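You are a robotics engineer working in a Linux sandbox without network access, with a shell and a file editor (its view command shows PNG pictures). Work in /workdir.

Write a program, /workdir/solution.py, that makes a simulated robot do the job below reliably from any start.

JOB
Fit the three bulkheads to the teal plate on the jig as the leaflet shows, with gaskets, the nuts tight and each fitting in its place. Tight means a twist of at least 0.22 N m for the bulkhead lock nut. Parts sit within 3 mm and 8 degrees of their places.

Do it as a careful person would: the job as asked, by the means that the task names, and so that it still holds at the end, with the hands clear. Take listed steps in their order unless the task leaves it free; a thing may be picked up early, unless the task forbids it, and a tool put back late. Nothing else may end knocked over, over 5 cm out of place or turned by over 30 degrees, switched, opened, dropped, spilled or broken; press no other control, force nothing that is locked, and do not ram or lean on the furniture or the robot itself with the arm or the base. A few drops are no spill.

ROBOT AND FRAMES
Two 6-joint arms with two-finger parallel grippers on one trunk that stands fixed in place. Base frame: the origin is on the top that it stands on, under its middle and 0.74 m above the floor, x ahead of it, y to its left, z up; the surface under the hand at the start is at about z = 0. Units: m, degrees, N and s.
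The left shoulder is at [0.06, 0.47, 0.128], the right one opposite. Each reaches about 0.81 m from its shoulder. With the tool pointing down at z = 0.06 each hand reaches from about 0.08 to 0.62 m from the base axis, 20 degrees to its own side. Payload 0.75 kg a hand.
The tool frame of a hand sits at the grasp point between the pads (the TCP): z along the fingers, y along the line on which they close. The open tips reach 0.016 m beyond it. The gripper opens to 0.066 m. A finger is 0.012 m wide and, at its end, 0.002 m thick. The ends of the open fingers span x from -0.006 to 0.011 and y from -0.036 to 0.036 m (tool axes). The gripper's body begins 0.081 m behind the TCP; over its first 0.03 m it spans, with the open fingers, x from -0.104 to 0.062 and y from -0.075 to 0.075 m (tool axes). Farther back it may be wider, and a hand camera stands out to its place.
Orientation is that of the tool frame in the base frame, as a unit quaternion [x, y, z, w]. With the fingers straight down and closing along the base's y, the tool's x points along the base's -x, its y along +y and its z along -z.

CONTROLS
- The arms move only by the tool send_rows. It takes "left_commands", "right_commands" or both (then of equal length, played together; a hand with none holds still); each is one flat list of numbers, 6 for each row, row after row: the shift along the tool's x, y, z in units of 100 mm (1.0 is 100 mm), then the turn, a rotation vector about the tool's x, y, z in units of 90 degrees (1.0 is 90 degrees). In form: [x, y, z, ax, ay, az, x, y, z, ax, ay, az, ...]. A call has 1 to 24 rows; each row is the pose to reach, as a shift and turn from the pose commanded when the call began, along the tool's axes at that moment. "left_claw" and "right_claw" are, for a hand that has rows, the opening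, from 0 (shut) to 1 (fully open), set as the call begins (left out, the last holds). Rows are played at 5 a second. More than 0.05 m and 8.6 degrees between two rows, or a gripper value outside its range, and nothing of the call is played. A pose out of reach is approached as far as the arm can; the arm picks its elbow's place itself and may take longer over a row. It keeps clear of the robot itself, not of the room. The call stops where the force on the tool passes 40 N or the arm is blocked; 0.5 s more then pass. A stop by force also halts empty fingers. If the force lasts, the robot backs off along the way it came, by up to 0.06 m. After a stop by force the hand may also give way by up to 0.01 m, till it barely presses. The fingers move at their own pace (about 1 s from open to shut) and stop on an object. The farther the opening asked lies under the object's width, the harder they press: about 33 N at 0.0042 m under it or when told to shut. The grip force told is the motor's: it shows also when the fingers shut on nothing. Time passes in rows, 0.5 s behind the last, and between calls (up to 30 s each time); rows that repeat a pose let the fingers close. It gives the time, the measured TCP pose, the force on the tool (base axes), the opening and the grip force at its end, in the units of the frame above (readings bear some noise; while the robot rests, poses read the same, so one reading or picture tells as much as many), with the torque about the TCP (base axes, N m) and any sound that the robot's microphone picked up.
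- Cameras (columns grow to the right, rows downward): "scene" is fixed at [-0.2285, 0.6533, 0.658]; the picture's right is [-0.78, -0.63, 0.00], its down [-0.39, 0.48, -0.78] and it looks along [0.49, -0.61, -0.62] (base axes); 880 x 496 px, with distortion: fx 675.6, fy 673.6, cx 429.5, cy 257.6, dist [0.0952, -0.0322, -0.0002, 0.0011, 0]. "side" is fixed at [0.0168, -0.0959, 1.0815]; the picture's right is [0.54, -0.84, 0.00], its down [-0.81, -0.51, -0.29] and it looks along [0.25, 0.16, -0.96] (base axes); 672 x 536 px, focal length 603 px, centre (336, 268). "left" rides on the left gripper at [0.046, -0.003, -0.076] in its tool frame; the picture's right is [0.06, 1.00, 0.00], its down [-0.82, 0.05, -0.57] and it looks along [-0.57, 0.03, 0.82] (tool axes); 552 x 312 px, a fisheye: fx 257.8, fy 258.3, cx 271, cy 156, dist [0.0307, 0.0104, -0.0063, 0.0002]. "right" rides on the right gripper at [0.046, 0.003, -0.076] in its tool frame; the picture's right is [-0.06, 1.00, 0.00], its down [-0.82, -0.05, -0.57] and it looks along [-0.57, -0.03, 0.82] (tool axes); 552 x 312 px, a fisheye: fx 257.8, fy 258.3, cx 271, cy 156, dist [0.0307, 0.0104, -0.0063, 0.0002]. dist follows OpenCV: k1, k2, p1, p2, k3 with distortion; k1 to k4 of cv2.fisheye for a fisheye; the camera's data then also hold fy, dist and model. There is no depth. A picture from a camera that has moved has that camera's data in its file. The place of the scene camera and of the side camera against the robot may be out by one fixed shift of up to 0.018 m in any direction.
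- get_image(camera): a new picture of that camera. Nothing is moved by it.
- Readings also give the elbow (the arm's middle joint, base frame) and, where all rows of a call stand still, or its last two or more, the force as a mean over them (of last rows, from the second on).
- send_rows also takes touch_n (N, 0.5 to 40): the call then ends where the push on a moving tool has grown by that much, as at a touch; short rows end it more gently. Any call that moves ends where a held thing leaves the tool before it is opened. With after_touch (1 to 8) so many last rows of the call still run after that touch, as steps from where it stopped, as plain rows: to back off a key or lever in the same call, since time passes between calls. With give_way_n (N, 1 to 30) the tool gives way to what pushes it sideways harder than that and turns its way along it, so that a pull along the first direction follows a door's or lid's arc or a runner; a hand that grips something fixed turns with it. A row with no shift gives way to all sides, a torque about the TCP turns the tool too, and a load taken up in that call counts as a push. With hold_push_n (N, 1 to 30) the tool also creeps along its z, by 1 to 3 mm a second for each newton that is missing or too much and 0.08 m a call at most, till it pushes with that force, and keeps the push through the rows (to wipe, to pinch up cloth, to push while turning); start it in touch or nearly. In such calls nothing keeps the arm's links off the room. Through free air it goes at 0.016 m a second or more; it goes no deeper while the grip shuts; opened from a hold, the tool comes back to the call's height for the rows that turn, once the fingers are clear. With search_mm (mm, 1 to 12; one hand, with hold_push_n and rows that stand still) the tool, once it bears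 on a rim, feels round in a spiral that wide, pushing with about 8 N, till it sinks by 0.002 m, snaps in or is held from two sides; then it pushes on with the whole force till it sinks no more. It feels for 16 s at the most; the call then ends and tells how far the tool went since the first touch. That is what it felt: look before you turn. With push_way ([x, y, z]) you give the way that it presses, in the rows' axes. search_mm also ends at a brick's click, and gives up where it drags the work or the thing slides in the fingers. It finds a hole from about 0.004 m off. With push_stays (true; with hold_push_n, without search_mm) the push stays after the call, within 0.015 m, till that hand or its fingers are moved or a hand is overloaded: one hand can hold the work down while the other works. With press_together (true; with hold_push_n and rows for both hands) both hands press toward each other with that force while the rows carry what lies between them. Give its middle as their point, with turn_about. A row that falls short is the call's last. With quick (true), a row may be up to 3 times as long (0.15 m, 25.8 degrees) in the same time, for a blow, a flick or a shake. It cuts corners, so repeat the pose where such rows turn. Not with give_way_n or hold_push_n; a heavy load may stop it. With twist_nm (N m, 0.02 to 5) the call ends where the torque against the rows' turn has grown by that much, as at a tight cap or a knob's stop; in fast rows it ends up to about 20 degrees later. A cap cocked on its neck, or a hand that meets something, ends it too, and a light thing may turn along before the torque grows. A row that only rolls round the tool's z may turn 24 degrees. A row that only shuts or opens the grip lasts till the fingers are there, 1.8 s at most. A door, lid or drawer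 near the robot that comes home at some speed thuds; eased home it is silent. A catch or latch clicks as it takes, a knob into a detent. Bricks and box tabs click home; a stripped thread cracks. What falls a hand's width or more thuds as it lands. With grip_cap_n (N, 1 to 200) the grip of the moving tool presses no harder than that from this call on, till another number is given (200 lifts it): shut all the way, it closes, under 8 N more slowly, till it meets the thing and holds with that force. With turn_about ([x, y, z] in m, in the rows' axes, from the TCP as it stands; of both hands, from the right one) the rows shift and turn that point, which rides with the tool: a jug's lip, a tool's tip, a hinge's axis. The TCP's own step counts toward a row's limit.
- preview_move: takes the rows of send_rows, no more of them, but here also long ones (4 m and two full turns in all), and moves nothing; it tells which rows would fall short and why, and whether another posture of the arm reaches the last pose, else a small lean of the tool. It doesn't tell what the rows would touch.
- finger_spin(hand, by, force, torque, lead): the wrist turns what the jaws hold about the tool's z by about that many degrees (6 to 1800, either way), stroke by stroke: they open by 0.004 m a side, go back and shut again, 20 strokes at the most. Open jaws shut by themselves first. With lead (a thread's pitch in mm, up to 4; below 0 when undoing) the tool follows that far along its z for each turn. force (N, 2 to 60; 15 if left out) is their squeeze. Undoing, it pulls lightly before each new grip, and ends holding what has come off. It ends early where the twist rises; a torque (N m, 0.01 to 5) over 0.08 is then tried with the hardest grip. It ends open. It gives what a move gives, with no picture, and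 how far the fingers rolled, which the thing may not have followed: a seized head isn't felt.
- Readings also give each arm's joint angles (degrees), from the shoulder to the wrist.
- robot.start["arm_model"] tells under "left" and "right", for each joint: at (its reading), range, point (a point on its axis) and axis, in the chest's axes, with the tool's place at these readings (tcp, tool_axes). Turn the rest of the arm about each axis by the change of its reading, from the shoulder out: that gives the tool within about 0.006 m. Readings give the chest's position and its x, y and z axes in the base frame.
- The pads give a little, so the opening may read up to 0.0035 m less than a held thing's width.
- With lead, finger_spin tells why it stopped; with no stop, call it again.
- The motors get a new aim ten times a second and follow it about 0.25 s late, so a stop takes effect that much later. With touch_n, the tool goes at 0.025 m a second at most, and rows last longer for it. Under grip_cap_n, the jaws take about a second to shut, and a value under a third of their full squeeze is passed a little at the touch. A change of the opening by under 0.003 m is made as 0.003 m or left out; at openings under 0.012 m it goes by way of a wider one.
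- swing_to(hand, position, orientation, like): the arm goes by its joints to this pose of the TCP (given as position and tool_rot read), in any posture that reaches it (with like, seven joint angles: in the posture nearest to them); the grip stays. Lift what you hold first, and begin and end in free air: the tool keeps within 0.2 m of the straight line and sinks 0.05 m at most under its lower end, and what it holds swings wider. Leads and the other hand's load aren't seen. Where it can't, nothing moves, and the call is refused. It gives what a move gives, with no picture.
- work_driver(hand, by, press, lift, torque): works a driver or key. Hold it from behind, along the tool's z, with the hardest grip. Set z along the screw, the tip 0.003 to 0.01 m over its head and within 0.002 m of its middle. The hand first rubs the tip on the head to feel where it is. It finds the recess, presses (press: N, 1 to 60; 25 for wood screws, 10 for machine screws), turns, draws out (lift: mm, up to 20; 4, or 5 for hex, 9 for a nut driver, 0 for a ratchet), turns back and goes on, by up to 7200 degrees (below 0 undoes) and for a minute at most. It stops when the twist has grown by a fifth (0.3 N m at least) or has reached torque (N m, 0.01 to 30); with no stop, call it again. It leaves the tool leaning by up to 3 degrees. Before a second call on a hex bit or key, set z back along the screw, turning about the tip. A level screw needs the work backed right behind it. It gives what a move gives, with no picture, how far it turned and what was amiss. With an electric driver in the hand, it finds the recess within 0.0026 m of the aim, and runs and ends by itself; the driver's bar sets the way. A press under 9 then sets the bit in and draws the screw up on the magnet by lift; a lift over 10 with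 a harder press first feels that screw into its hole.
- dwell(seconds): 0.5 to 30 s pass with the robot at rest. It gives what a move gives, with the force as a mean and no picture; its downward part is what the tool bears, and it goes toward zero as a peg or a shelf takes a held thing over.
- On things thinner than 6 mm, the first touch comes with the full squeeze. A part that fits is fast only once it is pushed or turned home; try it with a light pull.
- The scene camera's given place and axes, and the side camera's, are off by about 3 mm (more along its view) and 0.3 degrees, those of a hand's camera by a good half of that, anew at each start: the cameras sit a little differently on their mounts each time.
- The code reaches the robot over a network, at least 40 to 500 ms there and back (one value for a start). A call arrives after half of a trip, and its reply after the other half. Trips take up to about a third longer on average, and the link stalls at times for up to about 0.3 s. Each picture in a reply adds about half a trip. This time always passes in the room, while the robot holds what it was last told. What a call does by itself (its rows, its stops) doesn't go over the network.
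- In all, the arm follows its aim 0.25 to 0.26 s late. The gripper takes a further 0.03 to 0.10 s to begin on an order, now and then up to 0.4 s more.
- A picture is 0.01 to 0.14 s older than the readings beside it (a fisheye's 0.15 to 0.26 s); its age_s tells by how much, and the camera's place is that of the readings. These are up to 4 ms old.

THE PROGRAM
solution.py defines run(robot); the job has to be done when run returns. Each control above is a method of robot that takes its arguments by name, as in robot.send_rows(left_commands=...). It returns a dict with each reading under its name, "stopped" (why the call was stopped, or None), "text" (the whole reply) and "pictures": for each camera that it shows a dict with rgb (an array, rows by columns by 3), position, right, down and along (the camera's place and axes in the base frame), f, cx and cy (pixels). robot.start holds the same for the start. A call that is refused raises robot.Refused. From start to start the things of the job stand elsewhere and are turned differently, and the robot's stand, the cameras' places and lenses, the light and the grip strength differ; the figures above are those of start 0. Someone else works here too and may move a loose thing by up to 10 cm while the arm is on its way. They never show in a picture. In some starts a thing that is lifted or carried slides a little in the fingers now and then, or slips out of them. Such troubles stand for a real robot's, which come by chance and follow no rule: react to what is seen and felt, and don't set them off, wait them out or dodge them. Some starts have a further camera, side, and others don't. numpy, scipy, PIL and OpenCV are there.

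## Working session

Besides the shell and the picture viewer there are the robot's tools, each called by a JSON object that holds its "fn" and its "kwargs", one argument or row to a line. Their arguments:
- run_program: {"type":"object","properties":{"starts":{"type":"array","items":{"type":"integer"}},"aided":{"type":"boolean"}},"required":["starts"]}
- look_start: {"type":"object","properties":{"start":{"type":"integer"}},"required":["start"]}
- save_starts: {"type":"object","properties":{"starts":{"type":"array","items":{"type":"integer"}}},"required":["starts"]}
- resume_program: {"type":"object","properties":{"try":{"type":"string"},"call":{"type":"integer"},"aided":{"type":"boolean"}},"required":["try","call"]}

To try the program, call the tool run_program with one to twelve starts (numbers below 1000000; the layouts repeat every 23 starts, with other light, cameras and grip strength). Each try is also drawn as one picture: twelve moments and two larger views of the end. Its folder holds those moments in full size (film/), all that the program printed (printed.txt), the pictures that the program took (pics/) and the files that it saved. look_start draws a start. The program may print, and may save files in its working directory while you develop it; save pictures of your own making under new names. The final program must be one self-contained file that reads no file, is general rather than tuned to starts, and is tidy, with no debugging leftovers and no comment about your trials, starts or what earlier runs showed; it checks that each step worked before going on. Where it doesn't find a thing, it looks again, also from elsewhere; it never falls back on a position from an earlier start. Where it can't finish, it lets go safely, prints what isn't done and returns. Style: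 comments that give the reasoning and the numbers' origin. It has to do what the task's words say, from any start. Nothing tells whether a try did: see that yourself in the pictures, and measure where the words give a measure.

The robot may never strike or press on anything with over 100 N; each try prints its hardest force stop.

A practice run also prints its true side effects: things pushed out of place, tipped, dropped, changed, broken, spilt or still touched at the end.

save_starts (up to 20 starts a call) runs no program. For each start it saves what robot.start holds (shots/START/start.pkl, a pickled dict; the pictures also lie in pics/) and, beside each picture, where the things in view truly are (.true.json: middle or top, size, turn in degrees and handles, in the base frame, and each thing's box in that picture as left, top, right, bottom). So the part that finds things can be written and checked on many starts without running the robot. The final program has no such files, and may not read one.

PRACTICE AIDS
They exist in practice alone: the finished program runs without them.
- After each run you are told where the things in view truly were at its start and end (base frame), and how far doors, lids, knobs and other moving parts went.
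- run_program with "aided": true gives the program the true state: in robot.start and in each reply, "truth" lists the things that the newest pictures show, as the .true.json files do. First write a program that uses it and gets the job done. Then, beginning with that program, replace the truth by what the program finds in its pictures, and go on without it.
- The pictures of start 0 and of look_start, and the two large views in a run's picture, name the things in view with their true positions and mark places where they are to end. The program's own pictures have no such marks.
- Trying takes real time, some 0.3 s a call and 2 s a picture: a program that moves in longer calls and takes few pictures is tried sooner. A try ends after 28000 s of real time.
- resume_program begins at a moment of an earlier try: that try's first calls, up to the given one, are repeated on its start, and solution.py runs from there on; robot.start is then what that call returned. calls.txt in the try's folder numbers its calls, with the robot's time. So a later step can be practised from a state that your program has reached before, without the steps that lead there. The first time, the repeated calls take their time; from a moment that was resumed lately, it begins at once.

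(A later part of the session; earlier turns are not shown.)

```bash
cd /workdir && wc -l src/*.py && cat src/a_arm.py
```

```text
   364 src/a_arm.py
   171 src/b_shapes.py
   218 src/c_view.py
   381 src/d_scene.py
   210 src/e_plan.py
   440 src/f_job.py
    31 src/x1.py
    10 src/x10.py
    18 src/x11.py
    25 src/x12.py
     9 src/x13.py
     8 src/x14.py
    55 src/x15.py
    22 src/x2.py
    29 src/x3.py
    25 src/x4.py
     5 src/x5.py
    11 src/x6.py
    17 src/x7.py
    20 src/x8.py
    11 src/x9.py
    79 src/x_dev.py
  2159 total
from collections import namedtuple

import cv2
import numpy as np
from scipy.linalg import block_diag
from scipy.spatial import cKDTree
from scipy.spatial.transform import Rotation

MM, DEG = 1e-3, np.pi / 180
X, Y, Z = np.eye(3)


class Trouble(Exception):
    """A step did not work out."""


class Stopped(Trouble):
    """The robot ended a move early."""


class Lost(Trouble):
    """A part is no longer where it was, on the table or in the fingers."""

    def __init__(self, part):
        super().__init__(f"lost sight or hold of a {part.kind}")
        self.part = part


# ---------------------------------------------------------------- poses (4 x 4 matrices)

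def pose(at=(0, 0, 0), turn=(0, 0, 0)):
    T = np.eye(4)
    T[:3, :3] = cv2.Rodrigues(np.asarray(turn, float))[0]
    T[:3, 3] = at
    return T


def inverse(T):
    return np.linalg.inv(T)


def apply(T, points):
    return np.asarray(points) @ T[:3, :3].T + T[:3, 3]


def nudge(T, twist):
    """T shifted by twist[:3] and turned about its own origin by twist[3:], in the outer axes."""
    moved = pose(turn=twist[3:]) @ T
    moved[:3, 3] = T[:3, 3] + twist[:3]
    return moved


def twist_between(A, B):
    return np.r_[B[:3, 3] - A[:3, 3], Rotation.from_matrix(B[:3, :3] @ A[:3, :3].T).as_rotvec()]


def lever(offset):
    """Turns the twist of a body into its twist about a point that lies so far from its origin."""
    L = np.eye(6)
    L[:3, 3:] = np.cross(np.eye(3), offset).T
    return L


def raised(T, height):
    return pose(height * Z) @ T


def pointing_down(at, heading=0.0, lean=0.0):
    """Tool pose whose camera looks toward the heading; a lean tips the fingers that way too."""
    return pose(at, heading * Z) @ pose(turn=(np.pi - lean) * Y)


def norm(v):
    return np.linalg.norm(v, axis=-1)


def unit(v):
    return v / np.maximum(norm(v), 1e-12)[..., None]


# ---------------------------------------------------------------- the arms

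# Links and joint ranges as in robot.start["arm_model"], the ranges less a few degrees.
UPPER, FOREARM, HAND = np.array([0.05955, 0, 0.3]), 0.3, 0.1997
FLANGE = pose(turn=90 * DEG * Y)
LOWEST, HIGHEST = np.array([[-167, -97, 5, -101, 10, -167], [167, 68, 174, 101, 122, 167]]) * DEG
STRETCH = 0.6  # shoulder to wrist at most; the arm is straight, and singular, at 0.606
STEADY = 0.555  # beyond this the hand wobbles by 2 mm and more, as the elbow is nearly straight
OPEN = 66 * MM
STIFFNESS = np.array([240, 240, 240, 30, 30, 30])  # N m a radian, from pushes on the jig
# What the true tool may differ by from the readings (one sigma): joint zeros, sag of the three
# pitch joints, the stand of the arm, the seat of the hand, and a rest that is new in each posture.
ARM_DOUBT = np.r_[np.array([0.7, 0.7, 0.7, 1.5, 1.5, 2.0]) * DEG, [0.4 * DEG] * 3,
                  [1.5 * MM] * 3, [0.15 * DEG] * 3, [1.0 * MM] * 3, [0.2 * DEG] * 3,
                  [0.4 * MM] * 3, [0.08 * DEG] * 3]
POSTURE_REST = slice(21, 27)


class Arm:
    """Kinematics of one arm with their calibration, and moves that allow for joint friction."""

    def __init__(self, robot, name):
        self.robot, self.name = robot, name
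        self.side = 1 if name == "left" else -1
        self.shoulder = np.array([0.06, 0.47 * self.side, 0.128])
        self.errors = np.zeros(len(ARM_DOUBT))
        self.extra_lag = np.zeros((2, 6))  # learnt on the spot, for falling and rising angles
        self.held, self.hold, self.grip_gap = None, None, 0  # the part in the fingers, its pose in the tool frame, the gap
        self.read(robot.start)
        self.aim, self.aim_known = self.q.copy(), False

    def chain(self, q):
        """Pose of the TCP as the robot reckons it at the joint angles q, and its Jacobian."""
        s = self.side
        links = ((-s * Z, q[0], 0 * X), (Y, q[1], UPPER), (Y, q[2] - 90 * DEG, FOREARM * X),
                 (-s * X, q[3], 0 * X), (Y, q[4], HAND * X), (-s * X, q[5], 0 * X))
        T, axes, pivots = pose(self.shoulder), [], []
        for axis, angle, link in links:
            axes.append(T[:3, :3] @ axis)
            pivots.append(T[:3, 3])
            T = T @ pose(turn=axis * angle)
            T[:3, 3] += T[:3, :3] @ link
        return T @ FLANGE, np.c_[np.cross(axes, T[:3, 3] - pivots), axes].T

    def unchain(self, T):
        """The inverse of chain, with the elbow up and the wrist bent down."""
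        x, y, h = T[:3, 3] - HAND * T[:3, 2] - self.shoulder
        heading = np.arctan2(y, x)
        upper, fore = self.elbow_angles(np.hypot(x, y), h)
        M = pose(turn=(90 * DEG - upper - fore) * Y) @ pose(turn=-heading * Z) @ T @ FLANGE.T
        s = -self.side
        return np.array([s * heading, upper, fore, s * np.arctan2(M[1, 0], -M[2, 0]),
                         np.arccos(np.clip(M[0, 0], -1, 1)), s * np.arctan2(M[0, 1], M[0, 2])])

    @staticmethod
    def elbow_angles(out, up):
        """Shoulder and elbow angle that put the wrist so far out and up from the shoulder."""
        d, a, b = np.hypot(out, up), norm(UPPER), FOREARM
        inner = np.arccos(np.clip(np.array([(a * a - b * b + d * d) / a, (b * b - a * a + d * d) / b]) / (2 * d), -1, 1))
        upper = np.arctan2(out, up) - inner[0] - np.arctan2(UPPER[0], UPPER[2])
        return upper, np.arctan2(out, up) + inner[1] - upper

    @staticmethod
    def wrist(q):
        """How far out and up from the shoulder the wrist is."""
        out, _, up = apply(pose(turn=q[1] * Y), UPPER + apply(pose(turn=q[2] * Y), FOREARM * Z))
        return np.array([out, up])

    @staticmethod
    def loads(q):
        """Gravity's moment on shoulder, elbow and wrist pitch, each about 1 when held out level."""
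        fore, hand = np.sin(q[1] + q[2]), np.sin(q[1] + q[2] + q[4])
        return np.array([[0, np.sin(q[1] + 0.2) + 0.6 * fore, 0, 0, 0, 0], [0, 0, fore, 0, 0, 0], [0, 0, 0, 0, 2 * hand, 0]]).T

    def tool(self, q=None):
        """Where the tool truly is when the joints read q."""
        q, e = self.q if q is None else q, self.errors
        stand = pose(self.shoulder + e[9:12], e[12:15]) @ pose(-self.shoulder)
        seat = e[15:21] + e[POSTURE_REST]
        return stand @ self.chain(q + e[:6] + self.loads(q) @ e[6:9])[0] @ pose(seat[:3], seat[3:])

    def sensitivity(self, q):
        """The twist of the true tool for a change of each of the errors."""
        T, J = self.chain(q)
        seat = block_diag(T[:3, :3], T[:3, :3])
        return np.c_[J, J @ self.loads(q), lever(T[:3, 3] - self.shoulder), seat, seat]

    def angles(self, T, rounds=3):
        """The readings at which the tool truly is at T."""
        q = self.unchain(T)
        for _ in range(rounds):
            q = self.unchain(self.chain(q)[0] @ inverse(self.tool(q)) @ T)
        return q

    def reaches(self, T):
        """An empty hand keeps some reach to spare, as a part never sits in it quite as planned."""
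        q = self.angles(T, 1)
        spare = 0 if self.held else 1
        return bool(np.all((LOWEST + 3 * DEG * spare < q) & (q < HIGHEST - 3 * DEG * spare))
                    and norm(self.wrist(q)) < STRETCH - 6 * MM * spare and self.wrist(q)[0] > 0.11)

    def read(self, reply):
        # The angles come in steps of 0.1 degrees; the position is five times finer and refines them.
        q = np.delete(reply[self.name + "_joint angles"], 2) * DEG
        T, J = self.chain(q)
        self.q = q + np.linalg.pinv(J[:3]) @ (reply[self.name + "_position"] - T[:3, 3])
        self.gap, self.reply = reply[self.name + "_finger_gap"], reply

    def dead_band(self, q):
        """Middle and half width of the lead over a joint within which it stands still.

        Measured by coming to one posture from both sides; the shoulder's grows with the reach."""
        out = self.wrist(q)[0]
        return (np.array([0, 0.22 - 3.35 * out, -0.38, 0, 0, 0]) * DEG,
                np.array([0.17, 0.5 + 1.5 * out, 0.42, 0.19, 0.28, 0.2]) * DEG)

    def play(self, aims, gap=None, **options):
        """Sends joint aims as rows."""
        rows, last = [], self.aim
        for aim in aims:  # rows may be 50 mm and 8.6 degrees apart
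            step = twist_between(self.chain(last)[0], self.chain(aim)[0])
            pieces = int(max(norm(step[:3]) / 0.045, norm(step[3:]) / (8 * DEG))) + 1
            rows += list(np.linspace(last, aim, pieces + 1)[1:])
            last = aim
        if gap is not None:
            options[self.name + "_claw"] = float(np.clip(gap / OPEN, 0, 1))
        for batch in np.array_split(rows, -(-len(rows) // 22)):  # 22 rows stay under half a turn
            start = inverse(self.chain(self.aim)[0])
            steps = [twist_between(np.eye(4), start @ self.chain(q)[0]) for q in batch]
            commands = (np.array(steps) / np.repeat([0.1, 90 * DEG], 3)).ravel().tolist()
            reply = self.robot.send_rows(**{self.name + "_commands": commands}, **options)
            self.aim = batch[-1]
            stopped = reply["stopped"] or "out of reach" in reply["text"]
            self.absorb(reply, stopped)
            if self.held and ("left the tool" in reply["text"] or self.gap < self.grip_gap - 4 * MM):
                part, self.held = self.held, None
                part.T = self.tool() @ self.hold
                raise Lost(part)
            if stopped:
                raise Stopped(f"the {self.name} arm was stopped")

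    def absorb(self, reply, aim_lost):
        """Takes a reply in. After a stop the robot aims at its readings, and sags into the dead band."""
        self.read(reply)
        if aim_lost:
            middle, half = self.dead_band(self.q)
            self.aim, self.aim_known = self.q + np.clip(0, middle - half, middle + half), False

    def follow(self, path, push=0 * Z, **options):
        """Moves along joint angles, leading each joint by its friction and by what a push bends it.

        The last row takes the lead back, or the joints would creep on."""
        aims, last, way = [], self.q, np.zeros(6)
        for q in path:
            way = np.where(abs(q - last) > 1e-5, np.sign(q - last), way)
            middle, half = self.dead_band(q)
            middle += push @ self.chain(q)[1][:3] / STIFFNESS
            aims.append(q + middle + way * (half + np.where(way > 0, self.extra_lag[1], self.extra_lag[0])))
            last = q
        self.play(aims + [aims[-1], last + middle], **options)

    @staticmethod
    def ease(length):
        """Fractions of a way that is so many rows long at full speed, with a soft start and end."""
        t = np.linspace(0, 1, int(1.4 * length) + 2)[1:]
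        return 0.2 * t + 0.8 * t * t * (3 - 2 * t)

    def go(self, T, speed=0.03, **options):
        """Straight to the true pose T, at so many metres a row."""
        start = self.tool()
        way = twist_between(start, T)
        fractions = self.ease(max(norm(way[:3]) / speed, norm(way[3:]) / (8 * DEG)))
        self.follow([self.angles(nudge(start, s * way)) for s in fractions], **options)

    def press(self, T, most):
        """Pushes straight down to T, as hard as it takes, up to so many newtons. Returns the height that is left."""
        force, left = 0, (self.tool() - T)[2, 3]
        while left > 0.8 * MM and force <= most:
            step, before = min(left + 0.5 * MM, 5 * MM), left
            try:
                self.follow([self.angles(raised(T, left - step))], -force * Z)
            except Stopped:  # friction shows as force, so the 40 N stop may come early; it goes no farther then
                return min(left, (self.tool() - T)[2, 3])
            left = (self.tool() - T)[2, 3]
            note("press", force, twist_between(T, self.tool()) / np.repeat([MM, DEG], 3), self.reply[self.name + "_contact_force"])
            force += 5 if before - left < step / 2 else 0
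        self.follow([self.q])
        return left

    def roll(self, angle, pace, gap=None, **options):
        """Turns the last joint alone, clockwise from above, by so much a row. A new gap is waited for.

        Tells whether it got through without a stop."""
        turns = np.r_[np.zeros(0 if gap is None else 3), np.linspace(0, angle, int(abs(angle) / pace) + 2)[1:], angle, angle]
        options[self.name + "_commands"] = np.outer(turns / (90 * DEG), np.eye(6)[5]).ravel().tolist()
        if gap is not None:
            options[self.name + "_claw"] = gap / OPEN
        reply = self.robot.send_rows(**options)
        self.aim = self.aim - self.side * angle * np.eye(6)[5]
        self.absorb(reply, reply["stopped"])
        return not reply["stopped"]

    def twist(self):
        return self.reply[self.name + "_torque"][2]

    def anchor(self):
        """Makes the aim known again: rows are relative to it, but swing_to is absolute."""
        aim = self.q + self.dead_band(self.q)[0]
        T = self.chain(aim)[0]
        self.read(self.robot.swing_to(hand=self.name, position=T[:3, 3].tolist(),
                                      orientation=Rotation.from_matrix(T[:3, :3]).as_quat().tolist(),
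                                      like=np.insert(aim / DEG, 2, 0).tolist()))
        self.aim, self.aim_known = aim, True

    def route(self, T, height, reach):
        """Joint angles to T in three legs: up to the TCP height, in to the reach and round the waist, and down."""
        def polar(q):
            return np.r_[q[0], self.wrist(q), q[3], q[1] + q[2] + q[4], q[5]]

        def joints(p):
            upper, fore = self.elbow_angles(p[1], p[2])
            return np.array([p[0], upper, fore, p[3], p[4] - upper - fore, p[5]])

        def leg(*corners):
            path = []
            for a, b in zip(corners, corners[1:]):
                rows = max(abs(b - a) / [0.035 / a[1], 0.035, 0.035, 6 * DEG, 6 * DEG, 9 * DEG])
                path += [joints(a + s * (b - a)) for s in self.ease(rows)] if rows > 0.03 else []
            return path

        def lifted(p, z):
            return np.r_[p[:2], max(p[2], min(p[2] + height - z, np.sqrt(max(0.594 ** 2 - p[1] ** 2, 0)))), p[3:]]

        ends = [(polar(self.q), self.tool()[2, 3]), (polar(self.angles(T)), T[2, 3])]
        ups = [p[2] + max(height - z, 0) for p, z in ends]
        out = min(ends[0][0][1], ends[1][0][1], np.sqrt(0.594 ** 2 - max(ups) ** 2), reach)
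        first, last = (lifted(p, z) for p, z in ends)
        return (leg(ends[0][0], first),
                leg(first, np.r_[first[0], out, max(ups), first[3:]], np.r_[last[0], out, max(ups), last[3:]], last),
                leg(last, ends[1][0]))

    def travel(self, route, **options):
        up, over, down = route
        self.extra_lag[:] = 0
        if up:
            self.follow(up, **options)
        if not self.aim_known:
            self.anchor()
        self.follow(over + down or [self.q], **options)

    def set_gap(self, gap, rows=1, **options):
        self.play([self.aim] * rows, gap, **options)

    def correct(self, T, point, height_too):
        """One fine step toward T, exact for a point of the tool.

        The elbow is left alone, as it sticks most: waist and wrist pitch steer sideways, the
        shoulder sets the height and the last joint the heading."""
        now = self.tool()
        way = twist_between(now @ pose(point), T @ pose(point))
        J = lever(now[:3, :3] @ point) @ self.chain(self.q)[1]
        joints, axes = ([0, 4, 5, 1], [0, 1, 5, 2]) if height_too else ([0, 4, 5], [0, 1, 5])
        step = np.zeros(6)
        step[joints] = np.linalg.solve(J[np.ix_(axes, joints)], way[axes])
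        step[abs(step) < np.array([0.012, 0, 0, 0, 0.03, 0.2]) * DEG] = 0
        self.step(step)

    def step(self, step):
        goal = self.q + step
        self.follow([self.q + s * step for s in self.ease(abs(step).max() / DEG)])
        for j in np.nonzero(step)[0]:
            lag = self.extra_lag[int(step[j] > 0)]
            lag[j] = np.clip(lag[j] + 0.6 * np.sign(step[j]) * (goal - self.q)[j], -0.3 * DEG, 0.4 * DEG)

    def settle(self, T, point=0 * Z, within=0.5 * MM, height_within=1.5 * MM):
        """Brings a point of the tool to where it is in the pose T, as near as a dozen steps get it."""
        for _ in range(12):
            way = twist_between(self.tool() @ pose(point), T @ pose(point))
            if norm(way[3:5]) > 1.1 * DEG or norm(way[:2]) > 4 * MM or abs(way[2]) > max(3 * MM, height_within):
                self.step(self.angles(T) - self.q)
            elif norm(way[:2]) > within or abs(way[2]) > height_within or abs(way[5]) > 0.5 * DEG:
                self.correct(T, point, abs(way[2]) > 0.7 * height_within)
            else:
                return
```

```bash
cd /workdir && cat src/f_job.py
```

```text
# ---------------------------------------------------------------- the job

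# Heights (mm) over the table of each kind's underside: where it first meets its seat, and where it ends.
ENTRY = dict(bulkhead=24, gasket=50, plate=50, nut=50, barb=53, pipe=53, valve=53)
SEATED = dict(bulkhead=18, gasket=26, plate=30, nut=38, barb=32, pipe=32, valve=32)
THREAD, STROKE = 2 * MM, 170 * DEG  # the nut's advance in a turn, and the wrist's turn in one go
NUT_RISE = 6.2 * MM  # a nut drops onto the stub to so high over the plate
TIGHT = 0.36  # N m as read: the 0.22 asked, 0.05 of the joint's friction, and a margin. The pads roll off at 0.7.
# The leaflet's steps; stations count from the left, and the jig's x points to the right.
STEPS = ([("bulkhead", k) for k in range(3)] + [("gasket", k) for k in range(3)] + [("plate", 1)]
         + [("nut", k) for k in range(3)] + [("barb", 2), ("pipe", 1), ("valve", 0)])


def heading(T):
    return np.arctan2(-T[0, 1], T[1, 1])


class Job:
    def __init__(self, robot):
        self.robot = robot
        self.arms = [Arm(robot, "left"), Arm(robot, "right")]
        self.scene = Scene(robot, self.arms)
        self.planner = Planner(self.scene)
        self.parked, self.vantages = set(), {}
        self.misses = 0  # how often the part in the hand has missed its seat
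        self.unseen = None  # the arm, part and seat, from when a part is let go there till it has been looked at

    # -- getting about

    def move(self, arm, T, **options):
        """To T on a clear way, with the other arm out of it."""
        for other in self.arms:
            if other is not arm:
                self.park(other)
        self.parked.discard(arm)
        arm.travel(self.planner.way(arm, T), **options)

    def park(self, arm):
        if arm not in self.parked:
            arm.travel(self.planner.way(arm, pointing_down([0.3, 0.5 * arm.side, 0.25], 0)))
            self.parked.add(arm)

    def let_go(self, arm, part):
        """Opens a little and draws the fingers back till they are past the part."""
        arm.held = None
        arm.set_gap(min(arm.gap + 12 * MM, OPEN), 3)
        arm.go(arm.tool() @ pose(-(part.height - HANDLING[part.kind].tips * MM + 12 * MM) * Z), 0.01)

    # -- looking round

    def vantage_points(self, arm):
        """Poses 0.26 m up, the spots of the table that the arm serves, and which pose shows which."""
        if arm not in self.vantages:
            spots = np.mgrid[-0.05:0.52:0.02, -0.02:0.66:0.02, 0:1].reshape(3, -1).T * [1, arm.side, 1]
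            spots = spots[in_reach_zone(spots) & (norm((spots - arm.shoulder)[:, :2]) < 0.6)]
            corners = spots[:, None] + np.array([[25, 25, 0], [-25, -25, 0], [-25, 25, 0], [25, -25, 0], [15, 15, 95], [-15, -15, 95]]) * MM
            poses, shown = [], []
            for x, y, turn in np.mgrid[0.02:0.36:0.08, 0.08:0.6:0.08, -150:91:30].reshape(3, -1).T:
                T = pointing_down([x, y * arm.side, 0.26], turn * arm.side * DEG)
                if arm.reaches(T) and min(np.hypot(x, y), np.hypot(x - 0.06, y - 0.47)) > 0.19 and abs(arm.unchain(T)[5]) < 130 * DEG:
                    arm.sight.T = T @ arm.mount
                    seen = arm.sight.shows(arm.sight.project(corners.reshape(-1, 3))).reshape(len(spots), -1).all(1)
                    poses.append(T)
                    shown.append(seen & (norm(spots - arm.sight.eye) < 0.45))
            self.vantages[arm] = poses, spots, np.array(shown), np.zeros(len(poses))
        return self.vantages[arm]

    def sweep(self, arm, count, near=None):
        """Pictures that together show the arm's side of the table, or the part of it near a point.

        Poses that were used before count less, so that a second sweep looks from elsewhere."""
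        poses, spots, shown, used = self.vantage_points(arm)
        wanted = np.ones(len(spots)) if near is None else np.exp(-(norm((spots - near)[:, :2]) / 0.1) ** 2)
        chosen, views = [], []
        for _ in range(count):
            best = np.argmax(shown @ wanted / (1 + used))
            used[best] += 1
            wanted[shown[best]] *= 0.2
            chosen.append(poses[best])
        while chosen:
            T = chosen.pop(int(np.argmin([abs(arm.angles(T) - arm.q).max() for T in chosen])))
            self.move(arm, T, gap=OPEN)
            views.append(self.scene.photo(arm))
        return views

    def take_in(self, views):
        scene = self.scene
        for view in views:
            if not scene.jig:
                scene.find_jig(view)
        if not scene.jig:
            return
        for view in views:
            scene.place(view)
            scene.calibrate(view)
        for view in views:
            scene.place(view)
            scene.vote(view)
        if not len(scene.leaflet):
            scene.leaflet = find_leaflet(views)[1]
        scene.notice(views)
        note("seen", str(scene.missing()), len(scene.loose))
        on_ridge = np.array([part.T[:2, 3] for part in scene.loose if part.kind == "gasket" and part.T[2, 3] > 10 * MM and not part.perched])
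        if len(on_ridge) > 1:
            along = np.linalg.svd(on_ridge - on_ridge.mean(0))[2][0]
            self.planner.ridge = np.arctan2(along[1], along[0])

    def look_for(self, kinds, near=None):
        """Looks ever wider, and from ever other places, until none of these kinds is missing."""
        for count in ((2, 3) if near is not None else ()) + (9, 9, 9):
            if set(kinds) & set(self.scene.missing()):
                arms = self.arms if count == 9 else [min(self.arms, key=lambda arm: norm(arm.shoulder - near))]
                self.take_in([view for arm in arms for view in self.sweep(arm, count, None if count == 9 else near)])

    def look_closely(self, arm, part):
        """Learns the part's place exactly, or raises Lost if it is no longer about where it was."""
        scene, view = self.scene, self.scene.photo(arm)
        scene.loose.remove(part)
        found = scene.recognise(view, part)
        note("closely", *[(f.kind, round(f.score, 2)) for f in found], *[(f.T - part.T)[:3, 3] * 1e3 for f in found])
        if not found or found[0].kind != part.kind or found[0].score < 0.7 * part.fair:
            scene.notice([view])
            raise Lost(part)
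        part.T = found[0].T
        scene.learn(view, [part])
        scene.loose.append(part.seen_in(view))

    def look_aslant(self, arm, part, turn_from=None):
        """A picture of a part on the jig from 35 degrees off its axis, which shows its height and tilt."""
        rate = self.planner.rater(arm, "plate", self.planner.obstacles())
        poses = [pointing_down(part.centre(), turn * DEG) @ pose([0.05, 0, -0.065 - part.height / 4]) for turn in range(0, 360, 30)]
        poses += [raised(T, 0.04) for T in poses]
        other_side = [0 if turn_from is None else min(norm(twist_between(turn_from, T)[3:]), 1.5) / 2 for T in poses]
        ratings = [rate(T) - norm(twist_between(arm.tool(), T)[3:]) / 10 - 2 * T[2, 3] for T in poses]
        self.move(arm, poses[np.argmax(np.add(ratings, other_side))], gap=OPEN)
        view = self.scene.photo(arm)
        self.scene.calibrate(view)
        return view

    # -- taking and putting down

    def pick(self, arm, part, grip):
        """Comes down in two stages with a look before each, shuts, and checks what it has got."""
        scene, handling = self.scene, HANDLING[part.kind]
        back = (part.height - handling.tips * MM if upright(part) else 25 * MM) + 12 * MM
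        self.move(arm, part.T @ grip @ pose(-(back + 0.035) * Z), gap=OPEN)
        self.look_closely(arm, part)
        arm.go(part.T @ grip @ pose(-back * Z), 0.012)
        self.look_closely(arm, part)
        arm.settle(part.T @ grip @ pose(-back * Z), TIPS, 1 * MM, 2.5 * MM)
        if part.kind == "gasket":  # the inner finger has to be in place before it comes down
            arm.set_gap(opening(part.kind), 2)
        arm.go(part.T @ grip, 0.012, gap=opening(part.kind))
        arm.settle(part.T @ grip, TIPS, 1 * MM, (0.6 if part.kind == "gasket" else 1.2) * MM)
        arm.set_gap(0, 5, grip_cap_n=200)
        note("gripped", part.kind, arm.gap * 1e3, arm.reply[arm.name + "_finger_force"], (inverse(part.T @ grip) @ arm.tool())[:3, 3] * 1e3)
        scene.loose.remove(part)
        width = FOOT.width if part.kind in FITTINGS and grip[2, 3] < 40 * MM else handling.width
        if not -4 * MM < arm.gap - width * MM < 2 * MM:  # the pads give by up to 3.5 mm
            arm.set_gap(max(opening(part.kind), min(arm.gap + 10 * MM, OPEN)), 3)
            arm.go(arm.tool() @ pose(-back * Z), 0.01)
            raise Lost(part)
        arm.held, arm.hold, arm.grip_gap, self.misses = part, inverse(arm.tool()) @ part.T, arm.gap, 0
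        arm.hold[1, 3] -= apply(arm.hold @ grip, TIPS)[1]  # the pads have centred it
        arm.go(raised(arm.tool(), 0.03), 0.01)  # far enough to clear a peg
        scene.in_hand(scene.photo(arm), True)

    def set_down(self, arm, goal):
        """Lowers the held part till it touches the table. Does nothing if it has slid so that a new plan is needed."""
        part, hold = arm.held, arm.hold
        self.move(arm, raised(goal, 0.025) @ inverse(hold))
        view = self.scene.photo(arm)
        self.scene.calibrate(view)
        self.scene.in_hand(view)
        if norm(twist_between(hold, arm.hold)[3:]) > 6 * DEG:
            return
        arm.go(raised(goal, 8 * MM) @ inverse(arm.hold), 0.01)
        left = arm.press(raised(goal, -12 * MM) @ inverse(arm.hold), 0)
        note("set down", left * 1e3 - 12)
        part.T, part.perched, part.score = goal, False, 1.0
        self.scene.loose.append(part)
        self.let_go(arm, part)

    # -- assembling

    def axis(self, kind, seat):
        """The seat in the base frame, centred on the stubs as they stand within their play."""
        goal, stubs = self.scene.jig.T @ seat, [part.T[:2, 3] for part in self.scene.built if part.kind == "bulkhead"]
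        if kind == "plate":
            goal[:2, 3] = np.mean(stubs, 0)
        elif kind != "bulkhead":
            goal[:2, 3] = min(stubs, key=lambda stub: norm(stub - goal[:2, 3]))
        return goal

    def over(self, arm, seat, height):
        """The tool pose that has the held part's underside so high (mm) over the table, in line with its seat.

        After a miss it tries a millimetre to one side, then to another."""
        goal = self.axis(arm.held.kind, seat)
        goal[2, 3] = height * MM
        aside = apply(pose(turn=self.misses * 120 * DEG * Z), X) * (self.misses > 1) * MM
        return pose(aside) @ goal @ inverse(arm.hold)

    def line_up(self, arm, seat):
        """Brings the held part to 4 mm over where it enters, by pictures that show both it and the jig."""
        scene, part = self.scene, arm.held
        high = self.over(arm, seat, ENTRY[part.kind] + 25)
        if part.kind == "plate":  # it would hide the jig, so the first look is from beside it
            beside = [pose(side * scene.jig.T[:3, 1]) @ high for side in (0.06, -0.06)]
            self.move(arm, max(beside, key=arm.reaches))
            scene.calibrate(scene.photo(arm))
            arm.go(self.over(arm, seat, ENTRY[part.kind] + 25), 0.02)
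        elif norm(twist_between(arm.tool(), high)[:2]) < 0.01:
            arm.go(high, 0.01)
        else:
            self.move(arm, high)
        for look in range(5):
            view = scene.photo(arm)
            was = arm.tool()
            scene.calibrate(view)
            note("calibrated", (arm.tool() - was)[:3, 3] * 1e3)
            if look == 0:  # lower down, the edges of the seat get mixed up with the part's own
                scene.in_hand(view)
            T = self.over(arm, seat, ENTRY[part.kind] + 4)
            off = twist_between(arm.tool() @ arm.hold, T @ arm.hold)
            note("line up", view.score, part.score, off / np.repeat([MM, DEG], 3))
            if look and norm(off[:2]) < 0.6 * MM and abs(off[5]) < 0.6 * DEG:
                return
            if look == 0:
                arm.go(T, 0.01)
            arm.settle(T, arm.hold[:3, 3], 0.45 * MM)

    def insert(self, arm, seat):
        """Lowers the held part into its seat and tells by the depth whether it went in."""
        kind = arm.held.kind
        if kind == "gasket":  # as low as the inner finger can go, which is to the top of the stub
            T = self.over(arm, seat, ENTRY[kind])
            T = raised(T, 50.5 * MM - apply(T, TIPS)[2])
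            arm.go(T, 0.004)
            arm.settle(T, arm.hold[:3, 3], 0.5 * MM, 0.6 * MM)
            return True
        T = self.over(arm, seat, SEATED[kind])
        # Lightly at first, since a part that has missed would only be pushed askew in the fingers.
        left = arm.press(T, 0 if kind == "nut" else 5 + 5 * self.misses)
        note("inserted", left * 1e3)
        if left > dict(bulkhead=2.5, plate=3).get(kind, 10.5) * MM:
            return False
        if kind in FITTINGS:  # a firm push takes it home
            note("firmly", arm.press(raised(T, -3 * MM), 20) * 1e3 - 3)
        return True

    def push_gasket(self, arm, part, centre_it):
        """The gasket clings to the stub; a fingertip on either side slides it down."""
        def tips_at(height, turn=0):
            T = pointing_down(np.r_[part.T[:2, 3], height * MM], facing + turn, lean)
            return T @ pose(-TIPS - 2 * MM * X)  # the lowest bit of the slanted fingertips

        facing, lean = heading(arm.tool()), np.arccos(min(-arm.tool()[2, 2], 1))
        arm.go(raised(arm.tool(), max(58 * MM - apply(arm.tool(), TIPS)[2], 0)), 0.01)
        for turn in (np.sign(arm.q[5]) * arm.side * 80 * DEG, 0) if centre_it else ():
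            if arm.reaches(tips_at(60, turn)):
                arm.go(tips_at(60, turn), 0.01, gap=62 * MM)
                arm.go(tips_at(45, turn), 0.005)
                arm.settle(tips_at(45, turn), TIPS)
                arm.set_gap(42 * MM, 4)
                arm.go(tips_at(60, turn), 0.005, gap=62 * MM)
        arm.go(tips_at(58), 0.01, gap=35 * MM)
        arm.settle(tips_at(58), TIPS, 0.8 * MM)
        left = arm.press(tips_at(30.8), 25)
        note("pushed", left * 1e3)
        arm.go(tips_at(65), 0.01)

    def screw(self, arm, part):
        """Runs the nut down from where it rests on the thread, stroke by stroke, and tightens it."""
        turned, free, start_rise = 0, True, np.clip(part.T[2, 3] - SEATED["nut"] * MM, 0, NUT_RISE)
        for _ in range(14):
            arm.roll(max(arm.side * arm.q[5] - STROKE / 2, -STROKE), 22 * DEG, 50 * MM)
            rise = max(start_rise - turned / (2 * np.pi) * THREAD, 0)
            height = (SEATED["nut"] + HANDLING["nut"].tips) * MM + TIPS[2] + rise
            arm.settle(pointing_down(np.r_[part.T[:2, 3], height], heading(arm.tool())), 0 * Z, 1 * MM, 1 * MM)
            if not free and self.tighten(arm):
                part.tight = True
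                arm.set_gap(52 * MM, 3)
                return arm.go(raised(arm.tool(), 0.025), 0.01)
            # A light grip slips at about 0.25 N m, so meeting the plate at speed does no harm.
            start = arm.q[5]
            free = arm.roll(STROKE, (20 if rise > 1.3 * THREAD else 10) * DEG, 0, grip_cap_n=10, twist_nm=0.13)
            free, turned = free and arm.twist() < 0.16, turned + abs(arm.q[5] - start)
            note("stroke", turned / DEG, arm.twist(), arm.gap * 1e3, (arm.tool() - part.T)[:2, 3] * 1e3)
        self.let_go(arm, part)

    @staticmethod
    def tighten(arm):
        """With the hardest grip, in steps that let the twist be read. Tells whether it is tight."""
        arm.roll(0, 1, 0, grip_cap_n=200)
        for _ in range(14):
            arm.roll((2 if arm.twist() < 0.2 else 1) * DEG, 1 * DEG)
            note("tighten", arm.twist(), arm.gap * 1e3)
            if arm.twist() > TIGHT:
                return True
        return False

    def inspect(self):
        """Books the part last let go as built if a picture shows it in its seat, else as loose where it is."""
        scene, (arm, part, seat), first = self.scene, self.unseen, None
        if arm.gap < arm.grip_gap + 3 * MM:  # the work on it was cut short
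            self.let_go(arm, part)
        part.T, floor = scene.jig.T @ seat, scene.jig.solids
        for _ in range(2):
            scene.loose.append(part)  # so that the hand keeps clear of it
            try:
                view = self.look_aslant(arm, part, first)
            finally:
                scene.loose.remove(part)
            if part.kind == "bulkhead":  # no light gets into the gap round it
                scene.jig.solids = floor + [Solid("black", 18, 18.1, hexagon(46, seat[0, 3] / MM))]
            found, first = scene.at_seat(view, part.kind, seat), arm.tool()
            off = twist_between(scene.jig.T @ seat, found.T)
            note("placed", part.kind, found.score, off / np.repeat([MM, DEG], 3))
            if found.score > 0.3 and norm(off[:3]) < 3 * MM and norm(off[3:]) < 5 * DEG and (part.kind != "nut" or part.tight):
                part.seat, part.T, self.unseen = seat, scene.jig.T @ seat, None
                scene.built.append(part)
                return True
            scene.jig.solids = floor
        self.unseen = None
        if found.score < 0.4:
            raise Lost(part)
        scene.loose.append(found)
        return False

    def finish(self, part, seat):
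        """Takes up a gasket or nut that is on its stub but not down."""
        at = self.axis(part.kind, seat)[:3, 3]
        arm = min(self.arms, key=lambda arm: norm(arm.shoulder - at))
        self.move(arm, pointing_down(at + 0.07 * Z, -arm.side * 80 * DEG), gap=OPEN)
        self.scene.calibrate(self.scene.photo(arm))
        self.scene.loose.remove(part)
        part.T, self.unseen = raised(self.axis(part.kind, seat), part.T[2, 3] - at[2]), (arm, part, seat)
        if part.kind == "nut":
            self.screw(arm, part)
        else:
            self.push_gasket(arm, part, part.T[2, 3] > 44 * MM)

    def fetch(self, kind, seat):
        """Picks up a loose part of that kind, or works on one that is already on the stub."""
        scene, goal = self.scene, self.scene.jig.T @ seat
        if not any(part.kind == kind for part in scene.loose):
            self.look_for([kind])
        # Any surplus ones are mistakes, most likely the worst seen.
        needed = COUNT[kind] - sum(part.kind == kind for part in scene.built)
        parts = sorted((part for part in scene.loose if part.kind == kind), key=Part.worth, reverse=True)[:needed]
        for part in parts if kind in ("gasket", "nut") else ():
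            if norm((part.T - goal)[:2, 3]) < (8 if kind == "gasket" else 3) * MM and upright(part):
                return self.finish(part, seat)
        # What lies on the work comes first; then left parts serve left stations.
        for part in sorted(parts, key=lambda part: (not part.perched, -part.T[1, 3])):
            plan = self.planner.for_loose(part, goal)
            if plan:
                note("take", kind, plan.arm.name, plan.seats, plan.rating, part.T[:3, 3], heading_of(part.T @ plan.grip), plan.goal[:3, 3], heading_of(plan.goal @ plan.grip))
                return self.pick(plan.arm, part, plan.grip)
        scene.loose = [part for part in scene.loose if part not in parts]  # to be looked at afresh
        raise Trouble(f"found no {kind} that can be taken")

    def deliver(self, arm, seat):
        """Takes the held part to its seat, or else to a place from which it can get there."""
        part, plan = arm.held, self.planner.for_held(arm, self.scene.jig.T @ seat, self.misses < 4)
        if not plan:
            raise Trouble(f"found no place for the {part.kind}")
        if not plan.seats:
            note("to spot", plan.goal[:3, 3], heading_of(plan.goal @ plan.grip))
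            return self.set_down(arm, plan.goal)
        seat = inverse(self.scene.jig.T) @ plan.goal
        self.line_up(arm, seat)
        if not self.insert(arm, seat):
            self.misses += 1
            return
        arm.held, part.T, self.unseen = None, self.axis(part.kind, seat), (arm, part, seat)
        if part.kind == "nut":
            part.T = raised(part.T, NUT_RISE)
            self.screw(arm, part)
        elif part.kind == "gasket":
            arm.set_gap(opening(part.kind), 3)
            self.push_gasket(arm, part, False)
        else:
            self.let_go(arm, part)

    def fit_part(self, kind, station):
        """Does whatever the state of things calls for, until a picture has shown the part in its seat."""
        seat = pose([STATIONS[station] * MM, 0, SEATED[kind] * MM], -90 * DEG * Z * (kind == "valve"))  # handle to the robot
        lost, troubles = None, 0
        for _ in range(40):
            holder = next((arm for arm in self.arms if arm.held), None)
            try:
                if lost:
                    lost, near = None, lost.centre()
                    self.look_for([kind], near)
                elif self.unseen:
                    if self.inspect():
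                        return
                elif holder:
                    self.deliver(holder, seat)
                else:
                    self.fetch(kind, seat)
            except Lost as trouble:
                lost = trouble.part
                note("LOST", lost.kind, lost.centre())
            except (Trouble, self.robot.Refused) as trouble:
                note("TROUBLE", str(trouble))
                troubles += 1
                if troubles == 4:
                    raise
        raise Trouble(f"the {kind} could not be fitted")

    def clear_off(self):
        """Puts down what is still held and takes both hands away."""
        for arm in sorted(self.arms, key=lambda arm: arm in self.parked):
            for _ in range(3):
                try:
                    plan = arm.held and self.planner.for_held(arm, None, False)
                    if plan:
                        self.set_down(arm, plan.goal)
                    self.park(arm)
                    break
                except (Trouble, self.robot.Refused) as trouble:
                    print("While clearing off:", trouble)


def run(robot):
    job = Job(robot)
    try:
        job.look_for(COUNT)
        if not job.scene.jig:
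            raise Trouble("the jig is not to be seen")
        for kind, station in STEPS[len(job.scene.built):]:
            job.fit_part(kind, station)
    except (Trouble, robot.Refused) as trouble:
        print(f"Stopped: {trouble}. Not done:", ", ".join(f"{kind} at station {station + 1}" for kind, station in STEPS[len(job.scene.built):]))
    job.clear_off()
```

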